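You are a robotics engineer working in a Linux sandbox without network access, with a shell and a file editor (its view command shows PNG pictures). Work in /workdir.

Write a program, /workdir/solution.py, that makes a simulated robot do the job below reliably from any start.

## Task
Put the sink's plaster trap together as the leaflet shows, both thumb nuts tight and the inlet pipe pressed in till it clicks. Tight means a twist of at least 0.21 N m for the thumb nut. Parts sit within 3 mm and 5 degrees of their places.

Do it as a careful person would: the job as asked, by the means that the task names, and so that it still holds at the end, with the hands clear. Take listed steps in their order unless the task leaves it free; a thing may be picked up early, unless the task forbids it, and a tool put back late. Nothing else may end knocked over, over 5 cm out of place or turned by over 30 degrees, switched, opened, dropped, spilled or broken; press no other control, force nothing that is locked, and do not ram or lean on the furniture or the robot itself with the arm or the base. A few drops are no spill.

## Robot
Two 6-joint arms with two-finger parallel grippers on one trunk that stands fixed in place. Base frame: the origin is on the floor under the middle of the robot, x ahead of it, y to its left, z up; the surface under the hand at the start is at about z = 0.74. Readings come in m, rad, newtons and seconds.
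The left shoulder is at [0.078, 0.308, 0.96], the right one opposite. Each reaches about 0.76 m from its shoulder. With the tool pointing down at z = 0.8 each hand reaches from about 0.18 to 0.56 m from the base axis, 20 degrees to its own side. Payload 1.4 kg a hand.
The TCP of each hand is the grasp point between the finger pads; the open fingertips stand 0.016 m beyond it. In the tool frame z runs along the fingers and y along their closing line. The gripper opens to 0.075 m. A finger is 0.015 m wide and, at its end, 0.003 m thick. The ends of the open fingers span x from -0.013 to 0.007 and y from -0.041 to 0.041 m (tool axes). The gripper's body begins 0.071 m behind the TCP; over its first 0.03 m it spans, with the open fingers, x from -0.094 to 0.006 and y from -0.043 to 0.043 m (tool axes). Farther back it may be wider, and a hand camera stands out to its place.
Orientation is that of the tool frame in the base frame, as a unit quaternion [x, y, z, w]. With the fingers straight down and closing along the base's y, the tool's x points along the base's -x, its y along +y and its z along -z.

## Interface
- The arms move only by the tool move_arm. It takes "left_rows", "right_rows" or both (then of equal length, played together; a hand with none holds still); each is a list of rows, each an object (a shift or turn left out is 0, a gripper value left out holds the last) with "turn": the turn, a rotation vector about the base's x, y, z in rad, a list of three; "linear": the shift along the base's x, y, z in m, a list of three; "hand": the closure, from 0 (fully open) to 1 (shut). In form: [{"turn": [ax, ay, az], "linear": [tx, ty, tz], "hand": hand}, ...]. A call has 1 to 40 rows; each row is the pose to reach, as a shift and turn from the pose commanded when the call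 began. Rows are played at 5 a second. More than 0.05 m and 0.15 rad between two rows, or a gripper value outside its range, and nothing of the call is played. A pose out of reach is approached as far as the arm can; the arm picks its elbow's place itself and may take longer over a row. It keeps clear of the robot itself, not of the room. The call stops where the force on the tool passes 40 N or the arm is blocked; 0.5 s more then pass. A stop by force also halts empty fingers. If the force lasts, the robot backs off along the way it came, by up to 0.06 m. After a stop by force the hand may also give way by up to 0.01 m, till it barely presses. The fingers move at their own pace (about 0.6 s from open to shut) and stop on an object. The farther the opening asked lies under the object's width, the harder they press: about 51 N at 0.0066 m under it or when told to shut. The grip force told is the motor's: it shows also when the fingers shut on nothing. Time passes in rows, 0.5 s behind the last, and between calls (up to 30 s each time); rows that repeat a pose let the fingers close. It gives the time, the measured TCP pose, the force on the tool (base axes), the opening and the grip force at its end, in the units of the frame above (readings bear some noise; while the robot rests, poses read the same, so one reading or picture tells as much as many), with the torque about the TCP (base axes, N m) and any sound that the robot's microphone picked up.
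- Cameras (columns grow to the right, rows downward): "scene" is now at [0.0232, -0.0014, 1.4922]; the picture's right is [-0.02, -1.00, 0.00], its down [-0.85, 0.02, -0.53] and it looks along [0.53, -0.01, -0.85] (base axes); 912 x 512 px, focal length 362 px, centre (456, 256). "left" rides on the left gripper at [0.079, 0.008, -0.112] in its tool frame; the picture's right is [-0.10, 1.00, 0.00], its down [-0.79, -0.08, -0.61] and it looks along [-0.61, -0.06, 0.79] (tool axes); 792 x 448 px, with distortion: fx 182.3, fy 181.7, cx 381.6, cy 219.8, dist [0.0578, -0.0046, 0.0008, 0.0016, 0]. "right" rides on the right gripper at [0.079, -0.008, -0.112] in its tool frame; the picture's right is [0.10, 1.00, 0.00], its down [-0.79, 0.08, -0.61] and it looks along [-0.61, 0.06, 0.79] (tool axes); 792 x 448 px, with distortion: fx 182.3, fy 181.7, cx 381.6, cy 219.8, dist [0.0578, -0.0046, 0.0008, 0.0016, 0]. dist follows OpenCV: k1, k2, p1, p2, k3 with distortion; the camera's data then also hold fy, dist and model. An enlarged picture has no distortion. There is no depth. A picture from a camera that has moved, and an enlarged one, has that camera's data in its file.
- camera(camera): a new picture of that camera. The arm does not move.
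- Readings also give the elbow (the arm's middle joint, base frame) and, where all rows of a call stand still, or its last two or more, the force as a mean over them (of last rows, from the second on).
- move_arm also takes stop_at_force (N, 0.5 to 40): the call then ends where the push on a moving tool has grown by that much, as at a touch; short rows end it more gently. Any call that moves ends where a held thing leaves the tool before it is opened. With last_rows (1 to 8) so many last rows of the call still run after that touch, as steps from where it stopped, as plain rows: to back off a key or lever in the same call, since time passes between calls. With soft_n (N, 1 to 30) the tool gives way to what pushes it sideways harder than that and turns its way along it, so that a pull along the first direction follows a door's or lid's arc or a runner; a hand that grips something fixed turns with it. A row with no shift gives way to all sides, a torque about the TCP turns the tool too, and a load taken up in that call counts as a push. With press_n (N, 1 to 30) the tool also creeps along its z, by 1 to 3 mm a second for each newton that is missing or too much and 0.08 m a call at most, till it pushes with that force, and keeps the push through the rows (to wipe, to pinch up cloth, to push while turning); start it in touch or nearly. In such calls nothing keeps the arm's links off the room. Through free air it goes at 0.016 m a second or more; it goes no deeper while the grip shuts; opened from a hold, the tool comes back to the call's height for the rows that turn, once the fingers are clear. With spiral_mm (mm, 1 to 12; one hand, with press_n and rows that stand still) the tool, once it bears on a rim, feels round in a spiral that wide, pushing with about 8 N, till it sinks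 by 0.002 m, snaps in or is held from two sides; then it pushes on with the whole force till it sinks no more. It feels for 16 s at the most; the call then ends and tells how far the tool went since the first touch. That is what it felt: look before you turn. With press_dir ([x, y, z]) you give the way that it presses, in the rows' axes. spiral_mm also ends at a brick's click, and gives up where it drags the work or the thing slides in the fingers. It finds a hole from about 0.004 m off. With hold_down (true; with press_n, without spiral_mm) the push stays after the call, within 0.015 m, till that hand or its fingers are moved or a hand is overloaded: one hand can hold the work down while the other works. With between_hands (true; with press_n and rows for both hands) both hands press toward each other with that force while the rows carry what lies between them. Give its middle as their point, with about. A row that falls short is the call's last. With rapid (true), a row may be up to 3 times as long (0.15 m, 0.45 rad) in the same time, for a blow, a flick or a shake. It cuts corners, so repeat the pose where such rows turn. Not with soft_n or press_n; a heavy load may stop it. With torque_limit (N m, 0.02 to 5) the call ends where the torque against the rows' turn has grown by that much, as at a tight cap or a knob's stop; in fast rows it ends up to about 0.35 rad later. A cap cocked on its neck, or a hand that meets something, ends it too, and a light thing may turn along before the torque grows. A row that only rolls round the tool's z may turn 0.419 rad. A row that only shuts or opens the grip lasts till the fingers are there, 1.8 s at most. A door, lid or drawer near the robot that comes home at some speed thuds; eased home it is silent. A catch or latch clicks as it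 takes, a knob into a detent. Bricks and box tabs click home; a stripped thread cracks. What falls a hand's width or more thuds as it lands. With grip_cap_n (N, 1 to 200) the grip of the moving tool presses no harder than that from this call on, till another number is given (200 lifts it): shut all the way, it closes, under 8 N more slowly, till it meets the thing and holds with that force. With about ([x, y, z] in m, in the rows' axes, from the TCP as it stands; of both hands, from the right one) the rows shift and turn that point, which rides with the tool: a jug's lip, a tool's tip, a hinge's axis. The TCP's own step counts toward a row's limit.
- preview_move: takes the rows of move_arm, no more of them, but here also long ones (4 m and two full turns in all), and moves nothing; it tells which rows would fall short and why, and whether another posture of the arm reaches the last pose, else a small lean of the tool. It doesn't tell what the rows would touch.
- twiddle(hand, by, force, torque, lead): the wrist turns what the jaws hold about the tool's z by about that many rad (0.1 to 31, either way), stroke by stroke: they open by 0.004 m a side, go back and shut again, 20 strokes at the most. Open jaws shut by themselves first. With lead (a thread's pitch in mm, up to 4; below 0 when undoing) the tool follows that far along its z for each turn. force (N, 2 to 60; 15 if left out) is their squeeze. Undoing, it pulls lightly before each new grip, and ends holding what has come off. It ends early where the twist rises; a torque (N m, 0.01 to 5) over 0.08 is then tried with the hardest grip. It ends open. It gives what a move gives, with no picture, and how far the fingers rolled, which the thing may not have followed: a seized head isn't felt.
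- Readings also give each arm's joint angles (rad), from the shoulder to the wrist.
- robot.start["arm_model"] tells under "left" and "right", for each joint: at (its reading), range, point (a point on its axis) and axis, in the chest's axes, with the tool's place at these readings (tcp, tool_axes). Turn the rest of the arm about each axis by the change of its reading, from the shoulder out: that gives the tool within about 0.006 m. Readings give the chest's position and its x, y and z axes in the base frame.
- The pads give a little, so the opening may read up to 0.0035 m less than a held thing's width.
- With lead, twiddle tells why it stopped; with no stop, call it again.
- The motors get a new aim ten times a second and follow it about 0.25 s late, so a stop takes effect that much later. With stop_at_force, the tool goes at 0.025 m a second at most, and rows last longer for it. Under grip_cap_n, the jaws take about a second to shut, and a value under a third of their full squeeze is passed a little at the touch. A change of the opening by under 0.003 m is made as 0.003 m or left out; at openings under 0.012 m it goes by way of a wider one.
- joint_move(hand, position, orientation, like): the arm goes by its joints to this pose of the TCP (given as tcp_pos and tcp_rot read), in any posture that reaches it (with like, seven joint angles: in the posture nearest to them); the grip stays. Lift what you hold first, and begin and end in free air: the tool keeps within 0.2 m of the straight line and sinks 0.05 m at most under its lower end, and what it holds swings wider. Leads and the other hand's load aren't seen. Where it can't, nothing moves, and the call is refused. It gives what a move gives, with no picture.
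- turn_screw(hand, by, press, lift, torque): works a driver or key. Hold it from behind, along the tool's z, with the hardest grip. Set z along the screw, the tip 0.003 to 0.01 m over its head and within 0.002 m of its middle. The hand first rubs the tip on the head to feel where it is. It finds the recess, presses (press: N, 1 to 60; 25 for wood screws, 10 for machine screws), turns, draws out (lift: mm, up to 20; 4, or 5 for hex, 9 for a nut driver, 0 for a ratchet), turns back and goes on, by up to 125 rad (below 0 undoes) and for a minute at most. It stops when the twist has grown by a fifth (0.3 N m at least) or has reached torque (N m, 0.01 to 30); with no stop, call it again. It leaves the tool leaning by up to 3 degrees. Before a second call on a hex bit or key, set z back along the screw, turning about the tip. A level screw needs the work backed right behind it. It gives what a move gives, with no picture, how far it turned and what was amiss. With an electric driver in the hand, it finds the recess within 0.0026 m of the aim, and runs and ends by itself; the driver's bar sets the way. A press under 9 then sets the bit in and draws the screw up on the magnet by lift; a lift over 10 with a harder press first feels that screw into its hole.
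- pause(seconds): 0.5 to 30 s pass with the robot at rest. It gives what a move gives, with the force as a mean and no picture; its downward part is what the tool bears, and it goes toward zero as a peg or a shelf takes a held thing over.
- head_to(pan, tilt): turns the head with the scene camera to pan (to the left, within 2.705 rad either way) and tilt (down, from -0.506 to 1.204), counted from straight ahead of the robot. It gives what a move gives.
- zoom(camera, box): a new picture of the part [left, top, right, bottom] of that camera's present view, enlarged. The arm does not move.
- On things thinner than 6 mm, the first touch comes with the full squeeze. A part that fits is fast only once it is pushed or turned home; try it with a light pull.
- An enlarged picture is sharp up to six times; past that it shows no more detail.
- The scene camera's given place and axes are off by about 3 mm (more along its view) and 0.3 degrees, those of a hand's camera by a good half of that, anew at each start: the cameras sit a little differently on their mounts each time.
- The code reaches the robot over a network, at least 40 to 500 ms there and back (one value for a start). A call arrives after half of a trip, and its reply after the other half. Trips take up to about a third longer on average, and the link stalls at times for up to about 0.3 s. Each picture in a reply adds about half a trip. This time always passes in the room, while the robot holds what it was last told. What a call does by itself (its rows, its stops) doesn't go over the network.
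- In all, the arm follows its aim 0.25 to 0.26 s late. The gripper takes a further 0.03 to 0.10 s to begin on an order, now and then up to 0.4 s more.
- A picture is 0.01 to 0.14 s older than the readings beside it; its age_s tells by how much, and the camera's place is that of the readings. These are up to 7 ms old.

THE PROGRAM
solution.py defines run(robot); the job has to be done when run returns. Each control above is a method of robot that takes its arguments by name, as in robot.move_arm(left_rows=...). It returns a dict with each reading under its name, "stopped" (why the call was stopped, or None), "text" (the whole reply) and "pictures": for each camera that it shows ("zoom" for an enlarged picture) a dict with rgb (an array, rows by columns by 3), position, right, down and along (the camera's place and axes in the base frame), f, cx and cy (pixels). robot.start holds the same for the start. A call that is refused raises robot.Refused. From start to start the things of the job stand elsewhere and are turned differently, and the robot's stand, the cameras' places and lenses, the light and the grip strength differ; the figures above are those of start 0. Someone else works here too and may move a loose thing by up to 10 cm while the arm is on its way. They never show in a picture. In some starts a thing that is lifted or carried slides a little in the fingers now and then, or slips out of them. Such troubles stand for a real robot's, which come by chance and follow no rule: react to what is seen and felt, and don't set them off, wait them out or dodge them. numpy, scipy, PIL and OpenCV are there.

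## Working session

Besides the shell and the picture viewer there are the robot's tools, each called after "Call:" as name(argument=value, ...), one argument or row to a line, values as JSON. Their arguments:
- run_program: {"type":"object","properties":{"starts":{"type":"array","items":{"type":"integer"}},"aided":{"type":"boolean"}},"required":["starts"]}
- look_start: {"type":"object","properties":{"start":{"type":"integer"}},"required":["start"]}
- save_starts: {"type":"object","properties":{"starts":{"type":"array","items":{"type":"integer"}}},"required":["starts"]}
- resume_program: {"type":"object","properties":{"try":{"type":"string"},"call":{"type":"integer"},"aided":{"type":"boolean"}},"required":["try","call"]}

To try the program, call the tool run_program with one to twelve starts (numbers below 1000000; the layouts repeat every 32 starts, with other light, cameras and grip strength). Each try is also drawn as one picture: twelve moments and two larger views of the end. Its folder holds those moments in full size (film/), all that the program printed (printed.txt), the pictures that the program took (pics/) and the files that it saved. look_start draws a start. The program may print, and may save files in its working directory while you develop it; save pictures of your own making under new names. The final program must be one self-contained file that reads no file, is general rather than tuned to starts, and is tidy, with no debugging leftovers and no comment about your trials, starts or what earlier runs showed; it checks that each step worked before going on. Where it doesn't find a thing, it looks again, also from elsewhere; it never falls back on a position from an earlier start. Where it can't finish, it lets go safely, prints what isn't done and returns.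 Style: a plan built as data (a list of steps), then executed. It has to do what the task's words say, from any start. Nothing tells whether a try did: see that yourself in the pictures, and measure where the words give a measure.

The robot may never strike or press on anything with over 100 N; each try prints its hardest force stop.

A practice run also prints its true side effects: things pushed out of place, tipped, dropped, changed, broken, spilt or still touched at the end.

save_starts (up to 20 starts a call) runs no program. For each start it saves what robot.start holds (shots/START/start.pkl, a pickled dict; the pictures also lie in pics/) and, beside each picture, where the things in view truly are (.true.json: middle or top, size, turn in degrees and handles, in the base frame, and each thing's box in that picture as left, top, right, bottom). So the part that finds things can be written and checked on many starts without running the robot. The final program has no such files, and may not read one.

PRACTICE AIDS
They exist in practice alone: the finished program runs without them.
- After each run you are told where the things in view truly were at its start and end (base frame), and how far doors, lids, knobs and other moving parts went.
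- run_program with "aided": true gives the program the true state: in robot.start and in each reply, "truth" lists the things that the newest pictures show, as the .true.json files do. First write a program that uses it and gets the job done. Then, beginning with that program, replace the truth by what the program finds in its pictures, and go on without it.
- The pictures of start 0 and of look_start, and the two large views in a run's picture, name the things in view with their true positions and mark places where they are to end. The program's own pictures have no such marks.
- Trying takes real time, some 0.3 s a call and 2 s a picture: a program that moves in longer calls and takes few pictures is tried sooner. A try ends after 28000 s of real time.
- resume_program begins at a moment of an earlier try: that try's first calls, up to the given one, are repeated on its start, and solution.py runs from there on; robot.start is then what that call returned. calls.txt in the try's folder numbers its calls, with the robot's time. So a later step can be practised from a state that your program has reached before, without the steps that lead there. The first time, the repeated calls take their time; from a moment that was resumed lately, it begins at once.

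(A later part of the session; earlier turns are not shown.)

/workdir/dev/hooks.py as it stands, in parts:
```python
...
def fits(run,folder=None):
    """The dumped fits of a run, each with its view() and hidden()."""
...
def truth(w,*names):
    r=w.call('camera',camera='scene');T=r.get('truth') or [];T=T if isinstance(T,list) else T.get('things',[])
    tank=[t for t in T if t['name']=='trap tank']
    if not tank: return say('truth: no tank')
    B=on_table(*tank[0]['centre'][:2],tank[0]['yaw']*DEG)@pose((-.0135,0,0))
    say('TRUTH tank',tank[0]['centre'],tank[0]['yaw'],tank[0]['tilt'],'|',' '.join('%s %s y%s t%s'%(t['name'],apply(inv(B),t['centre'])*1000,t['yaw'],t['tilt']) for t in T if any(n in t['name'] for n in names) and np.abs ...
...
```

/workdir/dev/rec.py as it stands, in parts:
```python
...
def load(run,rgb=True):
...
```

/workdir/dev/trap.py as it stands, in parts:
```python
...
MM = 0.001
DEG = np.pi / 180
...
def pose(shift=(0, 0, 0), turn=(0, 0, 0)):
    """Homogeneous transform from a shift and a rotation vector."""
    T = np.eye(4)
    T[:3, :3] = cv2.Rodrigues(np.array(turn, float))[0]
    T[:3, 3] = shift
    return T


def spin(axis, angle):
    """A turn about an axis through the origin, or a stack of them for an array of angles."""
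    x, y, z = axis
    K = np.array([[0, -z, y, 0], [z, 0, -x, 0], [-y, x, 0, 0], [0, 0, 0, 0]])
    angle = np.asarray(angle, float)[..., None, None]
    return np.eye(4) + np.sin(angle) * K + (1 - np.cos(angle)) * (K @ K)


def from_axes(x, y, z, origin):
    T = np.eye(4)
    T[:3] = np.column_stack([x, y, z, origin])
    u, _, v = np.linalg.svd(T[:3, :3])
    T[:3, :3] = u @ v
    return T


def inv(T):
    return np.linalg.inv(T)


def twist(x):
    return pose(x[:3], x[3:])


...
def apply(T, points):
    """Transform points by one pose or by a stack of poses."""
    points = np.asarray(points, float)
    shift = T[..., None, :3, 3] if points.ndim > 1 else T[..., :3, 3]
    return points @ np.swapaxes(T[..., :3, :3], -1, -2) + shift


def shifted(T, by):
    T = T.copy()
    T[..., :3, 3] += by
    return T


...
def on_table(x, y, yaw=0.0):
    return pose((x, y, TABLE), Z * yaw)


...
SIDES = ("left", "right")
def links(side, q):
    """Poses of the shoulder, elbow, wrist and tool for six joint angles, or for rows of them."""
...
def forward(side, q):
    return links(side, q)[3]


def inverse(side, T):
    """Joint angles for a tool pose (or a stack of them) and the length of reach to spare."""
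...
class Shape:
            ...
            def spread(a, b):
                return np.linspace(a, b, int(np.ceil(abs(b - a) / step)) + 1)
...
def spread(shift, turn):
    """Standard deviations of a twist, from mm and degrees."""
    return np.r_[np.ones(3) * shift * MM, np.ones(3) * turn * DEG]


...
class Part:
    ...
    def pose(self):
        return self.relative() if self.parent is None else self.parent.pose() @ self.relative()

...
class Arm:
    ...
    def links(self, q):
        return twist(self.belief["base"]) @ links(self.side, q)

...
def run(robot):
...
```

View /tmp/m.png

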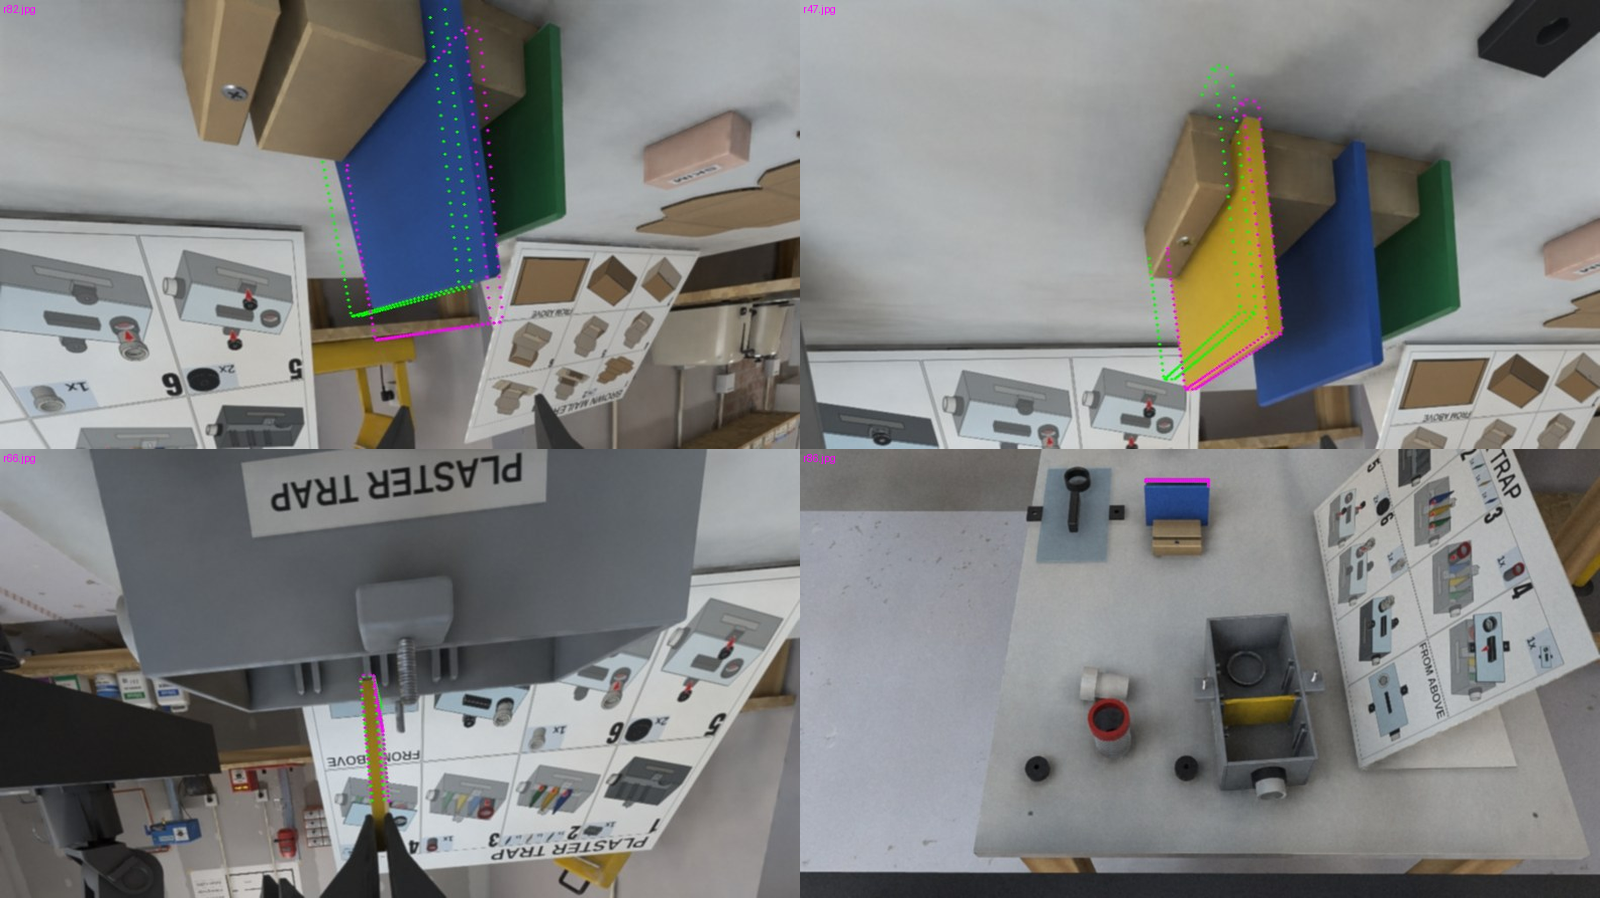

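```bash
cd /workdir/dev; for r in 11 6 2; do grep -m1 "known" ../runs/030_start$r/log.txt | cut -c1-420; python3 - <<EOF
import json
for t in json.load(open('/workdir/shots/$r/pics/000_scene.true.json')): print(t['name'],t.get('centre'),end='; ') if 'weir' in t['name'] or 'tank' in t['name'] else 0
print()
EOF
done; cat bundle.py | head -60
```

```text
known tank(474.5 -66.4 740.0 y-175.5 t0.1) lid(724.6 158.7 740.0 y-179.0 t0.1) blue weir(696.2 0.8 746.0 y0.1 t0.0) yellow weir(656.5 0.8 746.0 y-0.1 t0.1) green weir(735.7 0.7 746.0 y0.0 t0.0) basket(342.0 79.2 740.0 y-0.0 t0.1) first nut(305.5 -10.7 740.0 y0.0 t0.0) second nut(304.6 168.1 740.0 y0.0 t0.0) pipe(434.5 59.7 756.0 y74.9 t83.0) rack(697.0 0.9 740.1 y0.0 t0.0) leaflet(517.6 -217.9 740.1 y-179.0 t28.6) cl
known tank(502.2 -82.6 740.0 y179.7 t0.1) lid(510.5 120.7 740.0 y172.8 t0.1) blue weir(692.1 0.0 746.0 y0.3 t0.0) yellow weir(652.2 -0.1 746.0 y0.3 t0.1) green weir(731.6 0.1 746.0 y0.4 t0.0) basket(309.2 -90.6 740.0 y-0.1 t0.0) first nut(232.4 134.1 740.0 y0.0 t0.0) second nut(364.1 136.4 740.0 y0.0 t0.0) pipe(285.2 106.4 756.0 y-86.0 t83.0) rack(693.4 0.5 740.0 y0.3 t0.1) leaflet(575.5 -213.3 740.2 y179.2 t28.7) cl
known tank(484.1 -65.7 740.0 y-179.1 t0.0) lid(509.4 136.7 740.0 y179.9 t0.1) blue weir(687.7 0.7 746.0 y0.7 t0.0) yellow weir(647.8 0.3 746.0 y0.6 t0.1) green weir(727.2 1.0 746.0 y0.7 t0.0) basket(266.6 -228.7 740.0 y-0.1 t0.1) first nut(268.3 58.9 740.0 y-0.0 t0.0) second nut(350.1 165.6 740.0 y-0.0 t0.0) pipe(292.9 -8.7 756.0 y-139.1 t83.0) rack(688.8 0.4 740.0 y0.5 t0.0) leaflet(546.2 -187.0 740.3 y176.6 t28.7) 
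from mod0 import *
import sys
def bundle(fn,d,views,fixed=(),iters=5,sigs=(3,2,1.5,1,1,1),sdpose=None):
    d=dict(d);keys=[k for k in d if k not in fixed]
    for sig in sigs:
        sh=fn(d);shs=[fn({**d,k:d[k]+0.01}) for k in keys]
        n=len(keys)+6*len(views);A=np.zeros((n,n));B=np.zeros(n);ws=[]
        for vi,v in enumerate(views):
            p,C=v[:2];ok,cnt,u,nn,pos,st,J=measure(p,sh,C,10,step=0.002);eye=np.linalg.inv(C)[:3,3]
            Jd=np.stack([((pj(p,C,s2.points(eye,cnt)[0][ok])-u)*nn).sum(1)/0.01 for s2 in shs],1)
            m,w=assoc(pos,st,np.zeros(len(u)),sig);ws.append(w.mean())
            JJ=np.hstack([Jd,J]);ix=np.r_[np.arange(len(keys)),len(keys)+6*vi+np.arange(6)]
            A[np.ix_(ix,ix)]+=(JJ.T*w)@JJ;B[ix]+=(JJ.T*w)@m
        A+=np.diag(np.r_[np.ones(len(keys))*2,np.tile(sdpose if sdpose is not None else [1e4]*3+[1e2]*3,len(views))])
        x=np.linalg.solve(A,B)
        for i,k in enumerate(keys):d[k]+=x[i]
        for vi,v in enumerate(views):v[1]=v[1]@twist(x[len(keys)+6*vi:][:6])
        print(sig,np.mean(ws))
    print({k:round(float(v),2) for k,v in d.items()})
    return d
if __name__=='__main__':
    T0=dict(TANK,H=86,lug0=72,lug1=86,ribz=80,labx=48,lab0=28,lab1=50,ringh=12,floor=3)
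    views=[]
    for r in['005_start9','005_start6','005_start12']:
        log=load('/workdir/runs/'+r);t=truth(log[0])
        for p in log:
            if p['tag'] in('trap tank','tank'):
                C=np.linalg.inv(p['T'])@truepose(t['trap tank'])
                if p['cam']=='scene': sd=[.004]*3+[.005,.005,.015]
                else: sd=[.012]*3+[.05]*3
                C2,q=fit(p,tank(T0),C,sd)
                print(r,p['cam'],round(q,2),end='; ')
                if q>.35:views.append([p,C2,r])
    d=bundle(tank,T0,views,fixed=('L',),sigs=(4,3,3,2,2,1.5,1.5,1,1,1))
    pickle.dump((d,[(v[0]['file'],v[1]) for v in views]),open('/tmp/tankfit.pkl','wb'))
    from mont import mont
    fs=[]
    for i in(0,5,18,25,40,60):
        draw(views[i][0],[(tank(d),views[i][1])],f'/tmp/o{i}.png');fs.append(f'/tmp/o{i}.png')
    mont(fs,'/tmp/m.png',2,900)Traceback (most recent call last):
  File "<stdin>", line 2, in <module>
TypeError: string indices must be integers, not 'str'
Traceback (most recent call last):
  File "<stdin>", line 2, in <module>
TypeError: string indices must be integers, not 'str'
Traceback (most recent call last):
  File "<stdin>", line 2, in <module>
TypeError: string indices must be integers, not 'str'
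```

```bash
cd /workdir/dev; cat > calib.py <<'EOF'
"""Hand-camera fits of things that still stand where they started, against the truth."""
import hooks,rec,json,sys
from trap import *
np.set_printoptions(precision=1,suppress=True,linewidth=170)
def truths(start):
    T=json.load(open('/workdir/shots/%d/pics/000_scene.true.json'%start));T=T['things'] if isinstance(T,dict) else T;out={}
    for t in T:
        c,y=t['centre'],t['yaw']*DEG
        if t['name']=='trap tank': out['tank']=on_table(*c[:2],y)@pose((-.0135,0,0))
        if 'weir' in t['name']: out[t['name'].split(' ',1)[1]]=shifted(on_table(*c[:2],y),Z*.006)
        if t['name']=='trap lid': out['lid']=on_table(*c[:2],y)
    return out
def data(run,upto):
    start=int(run.split('start')[1]);tr=truths(start);L=rec.load('/workdir/runs/'+run);out={}
    for d in hooks.fits(run):
        if d['camera']=='scene' or d['n']>upto.get(d['part'],0) or d['support']<.4: continue
        side=d['camera'];r=L[d['n']][2];p=list(r['pictures'].values())[0]
        k=d['n']
        while side+'_tcp_pos' not in L[k][2]: k-=1
        r=L[k][2];tool=pose(r[side+'_tcp_pos'],Rotation.from_quat(r[side+'_tcp_rot']).as_rotvec())
        mount=inv(tool)@from_axes(*(p[key] for key in ("right","down","along","position")))
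        P=tr[d['part']];est=d['cam']@d['C']
        if 'weir' in d['part'] and P[:3,0]@est[:3,0]<0: P=P@spin(Z,np.pi)
        out[d['n'],d['part']]=dict(n=d['n'],side=side,part=d['part'],q=inverse(side,tool)[0],mount=mount,C=d['C'],P=P,mid=d['shape'].middle)
    return list(out.values())
def residual(o,dq,cam=np.zeros(6),base=np.zeros(6)):
    T=twist(base)@forward(o['side'],o['q']+dq)@o['mount']@twist(cam)@o['C']
    return np.r_[(apply(T,o['mid'])-apply(o['P'],o['mid']))/MM,Rotation.from_matrix(T[:3,:3]@o['P'][:3,:3].T).as_rotvec()/DEG]
EOF
python3 - <<'EOF'
from calib import *
from scipy.optimize import least_squares
for run,upto in(('030_start11',{'tank':35,'yellow weir':58}),('030_start6',{'tank':50,'yellow weir':63}),('030_start2',{'tank':31})):
    D=data(run,upto)
    for side in SIDES:
        O=[o for o in D if o['side']==side]
        def f(x): return np.r_[np.concatenate([residual(o,x[:6]*DEG,x[6:]*spread(1,1))/(1,1,1,.3,.3,.3) for o in O]),x[:6]/4,x[6:]/(2,2,3,.25,.25,.25)]
        x=least_squares(f,np.zeros(12)).x;print(run,side,x)
        for o in O: print('  ',o['n'],o['part'],o['q']/DEG//1,'raw',residual(o,np.zeros(6)),'res',residual(o,x[:6]*DEG,x[6:]*spread(1,1)))
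EOF
```

```text
030_start11 left [  0.1  -1.1   1.2  -3.9  -1.2   0.3 -11.3  -1.2  -8.3  -0.8   0.5   0.9]
   22 tank [ 19.  23. 119.  -8.  44. -37.] raw [ -0.5   6.5 -22.2   2.4   4.7  -0.6] res [-3.1  3.  -4.3 -0.3  0.5 -0.9]
   24 tank [ 50.  26.  92.  29. 112.  27.] raw [  1.3  22.  -12.4   4.3   2.9  -0.5] res [-1.1 -2.8  2.2  1.2  0.1 -0.8]
   47 yellow weir [ 15.  68.  40.  28.  52. -32.] raw [  1.4   8.3 -15.3   2.3   5.    0.5] res [ 2.3  2.1  0.7 -0.1  0.6  0.2]
   49 yellow weir [ 15.  74.  32.  30.  52. -32.] raw [  6.7   7.4 -14.8   2.    4.9   0.7] res [ 6.5  1.7  1.3 -0.3  0.5  0.4]
   56 yellow weir [ 17.  65.  46.  21.  60. -23.] raw [  1.5   5.5 -16.4   2.1   4.8   0.1] res [ 1.6 -3.  -0.  -0.1  0.3 -0.2]
   58 yellow weir [ 17.  68.  47.  17.  60. -23.] raw [  2.5   5.4 -16.    2.5   5.1   0.3] res [ 0.5 -2.1  0.3  0.2  0.7 -0.1]
030_start11 right [-0.8  1.1 -2.1  3.5 -0.9 -3.2 -4.2 -2.4  1.8  0.2 -0.2  0. ]
   27 tank [ 23.  32.  72.  59.  78. -35.] raw [ 4.6  7.5  3.8  1.  -1.8 -2.3] res [ 0.4 -2.4  0.1  0.1 -0.   0. ]
   29 tank [ 54.   5. 143. -17. 134.  37.] raw [-2.7 11.1 14.2  4.6 -1.5 -1.6] res [-0.7  0.9  2.5  0.2  0.6 -0.3]
   33 tank [ 23.  41.  70.  62.  80. -69.] raw [ 2.1  6.2  1.9  0.6 -2.  -2.2] res [-1.   0.4 -0.7  0.3 -0.   0.1]
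   35 tank [ 23.  42.  75.  56.  80. -69.] raw [ 1.2  5.5  1.5  0.7 -2.  -2.2] res [-0.7  0.1 -1.3  0.4  0.   0.1]
030_start6 left [ 0.5  0.9 -1.7  2.8  3.7 -1.8  0.7 -1.6  5.1  0.2  0.1  0.1]
   23 tank [ 20.  28. 111.  -5.  45. -35.] raw [-10.9  -3.6  17.9  -3.6   0.8  -1.5] res [ 0.7  0.1  0.6  0.3  0.2 -0.2]
   25 tank [ 49.  28.  88.  26. 107.  29.] raw [ -9.2 -16.6   5.2  -5.2   1.6  -0.3] res [ 0.6  1.1  1.4 -0.4  0.3  0.1]
   61 yellow weir [ 12.  64.  51.  12.  39. -32.] raw [-9.1 -3.5 11.7 -3.9 -0.2 -1.8] res [-1.  -0.6 -1.3 -0.3 -0.4 -0.1]
   63 yellow weir [ 13.  67.  53.   8.  38. -32.] raw [-9.  -0.7 12.5 -3.6  0.  -1.7] res [-1.2  0.1 -0.4 -0.  -0.2 -0. ]
030_start6 right [ 0.6 -0.7  1.  -0.8  1.3 -1.2 -0.9 -0.2  2.5 -0.   0.   0.1]
   28 tank [ 22.  34.  69.  60.  78. -37.] raw [-3.8 -0.2  0.6  1.1  1.1 -1.4] res [-0.  -0.6 -0.2  0.  -0.2  0.1]
   30 tank [ 42.   8. 126.   5. 120.  32.] raw [-2.3  4.3 -3.5  1.4  1.1 -0.7] res [-0.1  0.8  0.   0.2  0.  -0.1]
   48 tank [  9.  44.  69.  64.  78. 101.] raw [ 3.7  1.3  4.3  1.2  1.1 -1.7] res [-0.  -0.1  0.1 -0.   0.   0. ]
   50 tank [  9.  46.  72.  60.  78. 101.] raw [ 4.   0.5  4.2  1.2  1.1 -1.7] res [-0.3 -0.4  0.   0.   0.1  0. ]
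030_start2 left [-0.9  0.1  0.4  0.1 -1.7  3.4  1.3 -0.1 -2.   0.  -0.1 -0.2]
   23 tank [ 18.  25. 116.  -7.  44. -37.] raw [ 6.2 -4.   0.4  1.7 -4.2 -1.2] res [-0.1 -0.2  0.2 -0.1 -0.2  0. ]
   25 tank [ 51.  26.  92.  25. 112.  24.] raw [ 5.2 -0.8  6.9  3.  -2.1 -2. ] res [-0.1 -0.1 -0.1  0.3  0.1  0.3]
030_start2 right [-0.4  0.3 -0.1  0.1 -1.1 -0.6  1.7 -0.6  1.5 -0.  -0.1 -0.1]
   28 tank [ 24.  33.  71.  59.  78. -35.] raw [ 2.  -3.3  1.9 -0.7 -0.1 -0.3] res [ 0.3 -0.1 -0.5  0.   0.2  0.2]
   30 tank [ 41.  13. 110.  24. 115.  35.] raw [-0.2 -2.5  5.2  0.1 -0.8 -0.7] res [-0.3 -0.1  0.7  0.1 -0.  -0. ]
```

```bash
cd /workdir/dev; python3 - <<'EOF'
from calib import *
from scipy.optimize import least_squares
D=data('030_start11',{'tank':35,'yellow weir':58})
def res(o,x,mode):
    dq=x[:6]*DEG;cam=x[6:12]*spread(1,1);e=x[12:]*spread(1,1);q=o['q']+dq;T=forward(o['side'],q)
    if mode=='base': T=shifted(T,e[:3])
    if mode=='tool': T=T@twist(e)
    if mode=='links':
        S,E,W,_=links(o['side'],q);T=shifted(T,S[:3,2]*e[0]+E[:3,2]*e[1]+W[:3,2]*e[2])
    if mode=='rotate':
        T=forward(o['side'],o['q']);T[:3,:3]=forward(o['side'],q)[:3,:3];T[:3,3]=forward(o['side'],o['q']+x[12:]*DEG)[:3,3]
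    T=T@o['mount']@twist(cam)@o['C']
    return np.r_[(apply(T,o['mid'])-apply(o['P'],o['mid']))/MM,Rotation.from_matrix(T[:3,:3]@o['P'][:3,:3].T).as_rotvec()/DEG]
for side in SIDES:
  O=[o for o in D if o['side']==side and o['n']!=49]
  for mode in('base','tool','links','rotate'):
    def f(x): return np.r_[np.concatenate([res(o,x,mode)/(1,1,1,.3,.3,.3) for o in O]),x[:6]/4,x[6:12]/(2,2,3,.25,.25,.25),x[12:]/((15,15,15,2,2,2) if mode!='rotate' else 1)]
    r=least_squares(f,np.zeros(18));x=r.x;print(side,mode,'chi2 %.0f'%(2*r.cost),x[:6],x[6:12],x[12:])
EOF
```

```text
left base chi2 38 [ 0.   0.3 -1.4 -4.2 -0.9  0.5] [-0.8  0.9  4.3 -0.1  0.3  0.3] [-24.3   8.   -4.4   0.    0.    0. ]
left tool chi2 104 [-0.3 -1.2  0.7 -3.2 -1.8 -0.1] [-0.2 -0.1 -0.2 -0.   0.   0. ] [  7.5 -11.3  -4.1  -1.5  -1.1   0.2]
left links chi2 50 [ 0.3 -0.5  1.4 -6.4 -1.   0.8] [-4.5 -0.6 -4.3  0.1  0.3  0.4] [ -5.  -10.9  -0.3   0.    0.    0. ]
left rotate chi2 55 [-1.2 -1.7 -1.7 -1.7 -1.4 -0.3] [-4.1  2.6 -3.6 -0.2 -0.1  0. ] [-0.4 -0.2 -0.9  0.1 -3.6  0.9]
right base chi2 6 [-0.4 -0.6  0.9  2.2 -0.4 -2.8] [-0.3 -0.7 -1.6 -0.   0.   0. ] [11.9  3.9 -1.6  0.   0.   0. ]
right tool chi2 23 [-0.4  0.7 -2.3  4.1 -0.8 -2.3] [-0.2 -0.1  0.1  0.  -0.  -0. ] [ 2.5 -7.4  5.9  0.1  0.1 -0.5]
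right links chi2 15 [-0.8  0.2 -0.8  3.1 -0.5 -3.1] [-1.3 -2.4  2.8  0.   0.1  0.1] [ 1.3  6.6 -1.9  0.   0.   0. ]
right rotate chi2 37 [-0.8  0.9  0.9  0.9 -0.8 -3.2] [-3.7 -4.1  2.5  0.1 -0.1  0. ] [-1.2 -0.5  0.1  0.9 -2.  -0.9]
```

```bash
cd /workdir/dev; python3 - <<'EOF'
from calib import *
from scipy.optimize import least_squares
import pickle
def start_q(run,side):
    r=rec.load('/workdir/runs/'+run)[0][2]
    return inverse(side,pose(r[side+'_tcp_pos'],Rotation.from_quat(r[side+'_tcp_rot']).as_rotvec()))[0]
for run,upto in(('030_start11',{'tank':35,'yellow weir':58}),('030_start6',{'tank':50,'yellow weir':63}),('030_start2',{'tank':31})):
  D=data(run,upto)
  for side in SIDES:
    O=[o for o in D if o['side']==side and o['n']!=49];q0=start_q(run,side)
    for mode in('none','free','start'):
        def shift(x):
            return np.zeros(3) if mode=='none' else x[12:]*MM if mode=='free' else (forward(side,q0)-forward(side,q0+x[:6]*DEG))[:3,3]
        def f(x): return np.r_[np.concatenate([residual(o,x[:6]*DEG,x[6:12]*spread(1,1),np.r_[shift(x),0,0,0])/(1,1,1,.3,.3,.3) for o in O]),x[:6]/4,x[6:12]/(2,2,3,.25,.25,.25),x[12:]/15]
        r=least_squares(f,np.zeros(15));x=r.x;print(run,side,mode,'chi2 %.0f'%(2*r.cost),x[:6],x[6:9],shift(x)/MM,'comp',(forward(side,q0)-forward(side,q0+x[:6]*DEG))[:3,3]/MM if mode=='free' else '')
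EOF
```

```text
030_start11 left none chi2 180 [ 0.1 -1.3  1.8 -4.6 -1.3  0.4] [-9.6 -0.4 -8.2] [0. 0. 0.] comp 
030_start11 left free chi2 38 [ 0.   0.3 -1.4 -4.2 -0.9  0.5] [-0.8  0.9  4.3] [-24.3   8.   -4.4] comp [-19.5  13.6  -1.7]
030_start11 left start chi2 50 [ 0.7  0.8 -1.9 -4.4 -0.7  1. ] [-4.2 -0.7  5.6] [-20.5  18.3  -1.4] comp 
030_start11 right none chi2 35 [-0.8  1.1 -2.1  3.5 -0.9 -3.2] [-4.2 -2.4  1.8] [0. 0. 0.] comp 
030_start11 right free chi2 6 [-0.4 -0.6  0.9  2.2 -0.4 -2.8] [-0.3 -0.7 -1.6] [11.9  3.9 -1.6] comp [11.   9.4 -1.1]
030_start11 right start chi2 19 [-1.6 -1.1  2.2  1.1 -0.4 -3.7] [-1.3 -3.2 -2.1] [ 8.7 15.5  2.2] comp 
030_start6 left none chi2 25 [ 0.5  0.9 -1.7  2.8  3.7 -1.8] [ 0.7 -1.6  5.1] [0. 0. 0.] comp 
030_start6 left free chi2 13 [ 0.  -0.3 -0.5  3.1  3.6 -2.2] [-0.   0.   1.1] [ 4.4 -9.3 -4.4] comp [  4.4 -16.4  -4.6]
030_start6 left start chi2 23 [-0.7 -0.3  1.   2.   3.4 -2.7] [ 2.1  0.2 -1.9] [  4.1 -19.7   1.3] comp 
030_start6 right none chi2 3 [ 0.6 -0.7  1.  -0.8  1.3 -1.2] [-0.9 -0.2  2.5] [0. 0. 0.] comp 
030_start6 right free chi2 2 [ 0.5 -0.9  1.5 -1.1  1.3 -1.3] [-0.8 -0.   2.5] [1.  1.6 0.9] comp [1.1 3.4 2.8]
030_start6 right start chi2 5 [-0.  -0.5  1.4 -1.3  1.2 -1.7] [-0.5 -1.   3. ] [-1.6  4.7  4.5] comp 
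030_start2 left none chi2 5 [-0.9  0.1  0.4  0.1 -1.7  3.4] [ 1.3 -0.1 -2. ] [0. 0. 0.] comp 
030_start2 left free chi2 2 [-0.2  0.4 -0.3  0.4 -1.6  3.9] [ 0.3 -0.1 -0.3] [ 1.5  7.4 -1.2] comp [ 2.   6.  -0.3]
030_start2 left start chi2 3 [-0.3  0.6 -0.1  0.  -1.6  3.8] [ 0.8 -0.8 -0.8] [1.  5.7 1.7] comp 
030_start2 right none chi2 4 [-0.4  0.3 -0.1  0.1 -1.1 -0.6] [ 1.7 -0.6  1.5] [0. 0. 0.] comp 
030_start2 right free chi2 2 [-0.8 -0.3 -0.7  1.2 -1.1 -1. ] [ 0.8 -0.1  1. ] [-0.8  4.6 -7. ] comp [ 1.8  2.9 -5.1]
030_start2 right start chi2 4 [-0.2 -0.1 -0.1  0.5 -1.  -0.5] [ 1.8 -1.3  1.2] [ 2.8 -0.1 -1.6] comp 
```

```bash
cd /workdir/dev
cat > lag.py <<'EOF'
"""Commanded and read joint angles after each move_arm of a run."""
import rec
from trap import *
np.set_printoptions(precision=2,suppress=True,linewidth=170)
def lags(run):
    L=rec.load('/workdir/runs/'+run);out=[]
    P=lambda r,s:pose(r[s+'_tcp_pos'],Rotation.from_quat(r[s+'_tcp_rot']).as_rotvec())
    if 'left_tcp_pos' not in L[0][2]: return out
    cmd={s:P(L[0][2],s) for s in SIDES};last={s:inverse(s,cmd[s])[0] for s in SIDES}
    for n,(name,kw,r) in enumerate(L):
        for s in SIDES:
            if name=='move_arm' and s+'_rows' in kw and 't' in r:
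                rows=[shifted(pose(turn=x['turn'])@shifted(cmd[s],-cmd[s][:3,3]),cmd[s][:3,3]+x['linear']) for x in kw[s+'_rows']]
                qs=inverse(s,np.array([cmd[s]]+rows))[0];cmd[s]=rows[-1]
                if r['stopped'] or 'out of reach' in r['text']: cmd[s]=P(r,s);continue
                q=inverse(s,P(r,s))[0];out.append(dict(n=n,side=s,q=q,lag=qs[-1]-q,moved=q-last[s],end=qs[-1]-qs[max(0,len(qs)-5)],F=r[s+'_wrist_force'],rows=len(rows)));last[s]=q
    return out
EOF
python3 - <<'EOF'
from lag import *
for o in lags('030_start11'):
    if o['side']=='left' and 40<o['n']<92: print(o['n'],o['q']/DEG//1,'lag',o['lag']/DEG,'moved',(o['moved']/DEG).round(1)[1:4])
EOF
```

```text
46 [ 15.  68.  40.  28.  52. -32.] lag [ 0.31  0.83  0.42 -0.29 -0.46 -0.51] moved [ 79.2 -59.  -57.8]
48 [ 15.  74.  32.  30.  52. -32.] lag [ 0.35  0.52  1.75 -1.04  0.66  0.56] moved [ 6.1 -7.5  2. ]
50 [ 15.  78.  29.  30.  52. -31.] lag [ 0.32  0.75  1.61 -1.37  0.55  0.46] moved [ 3.9 -3.3 -0.8]
51 [ 15.  77.  31.  28.  52. -31.] lag [ 0.24  1.64 -1.13  0.29  0.53  0.29] moved [-0.9  2.7 -1.7]
52 [ 15.  78.  24.  35.  53. -31.] lag [ 0.21 -0.08 -0.07  0.61  0.28  0.07] moved [ 0.3 -7.2  7.4]
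53 [-54. -12. 103.  85.  91.  -1.] lag [-0.09 -0.73 -1.54  0.31  0.57  0.5 ] moved [-89.1  78.4  49.7]
55 [ 17.  65.  46.  21.  60. -23.] lag [ 0.27  1.66 -1.48 -0.04 -0.64 -0.5 ] moved [ 76.9 -56.7 -63.9]
57 [ 17.  68.  47.  17.  60. -23.] lag [ 0.23  1.13  0.1  -0.46 -0.62 -0.2 ] moved [ 2.9  0.8 -3.5]
59 [ 17.  70.  47.  15.  60. -24.] lag [ 0.22  0.86  0.84 -0.94  0.16  0.  ] moved [ 2.1  0.2 -2. ]
60 [ 17.  70.  48.  14.  60. -25.] lag [ 0.21  0.94 -0.12  0.57  0.09  1.66] moved [-0.1  1.  -1.5]
61 [ 17.  70.  28.  37.  60. -24.] lag [ 0.04 -3.19  4.45 -3.17  0.22  0.69] moved [ -0.1 -19.8  23.1]
63 [ 36.  22. 105.  13.  52. -35.] lag [ 0.16  0.73 -0.06 -0.36 -0.68 -0.36] moved [-47.8  77.4 -23.9]
65 [ 31.  22. 122. -16.  41. -27.] lag [-0.35  0.67  0.37 -1.25 -0.8   0.76] moved [  0.1  16.5 -29.6]
68 [ 35.  25. 111.   2.  50. -33.] lag [ 0.2   1.08  0.22 -0.25  0.16 -0.24] moved [  2.9 -11.3  18.8]
69 [ 35.  24. 109.   7.  50. -33.] lag [ 0.15 -0.81 -0.95  0.6   0.15 -0.21] moved [-1.7 -1.5  4.6]
70 [ 35.  24. 109.   7.  50. -33.] lag [ 0.14  0.69  0.28 -0.53  0.3  -0.37] moved [ 0.1  0.  -0.3]
73 [ 35.  25. 111.   3.  50. -34.] lag [ 0.04  0.49 -0.36 -0.21 -0.08  0.04] moved [ 1.7  2.  -4.1]
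74 [ 35.  29. 113.  -2.  50. -34.] lag [ 0.03  0.61  0.4  -0.84  0.19  0.14] moved [ 3.5  1.3 -4.4]
75 [ 35.  29. 113.  -2.  50. -34.] lag [ 0.03  0.58  0.33 -0.74  0.14  0.08] moved [ 0.   0.1 -0.1]
76 [ 35.  26. 110.   4.  50. -34.] lag [-0.03 -1.1  -0.52  0.43  0.15  0.08] moved [-3.5 -2.2  5.6]
78 [-54. -12. 100.  86.  90.   0.] lag [-0.37 -0.52 -0.74  0.63  0.46  0.2 ] moved [-37.8 -10.5  81.8]
81 [ 14.  73.  37.   8.  56. -16.] lag [ 0.32  0.46  0.92 -1.06 -0.43 -0.32] moved [ 85.3 -62.7 -77.2]
83 [ 14.  73.  38.   8.  56. -16.] lag [ 0.24  0.62  0.66 -0.77 -0.48 -0.2 ] moved [-0.2  0.3 -0.3]
84 [ 14.  70.  34.  15.  56. -16.] lag [ 0.2  -0.36 -2.    1.96 -0.51 -0.18] moved [-2.9 -3.4  6.8]
85 [-54. -13. 100.  86.  90.  -1.] lag [-0.16 -0.22  0.16  0.54  0.45 -0.06] moved [-83.3  66.3  71. ]
87 [ 16.  72.  39.   7.  66. -13.] lag [ 0.52  0.29  0.99 -1.63 -0.26 -0.18] moved [ 85.2 -61.3 -78.9]
89 [ 16.  75.  37.   5.  65. -12.] lag [ 0.35  0.15  1.01 -1.86 -0.37  0.55] moved [ 3.2 -2.5 -1.5]
91 [ 16.  75.  37.   4.  64. -12.] lag [ 0.34  0.54  0.15 -0.45 -0.2   0.23] moved [-0.4  0.9 -1.4]
```

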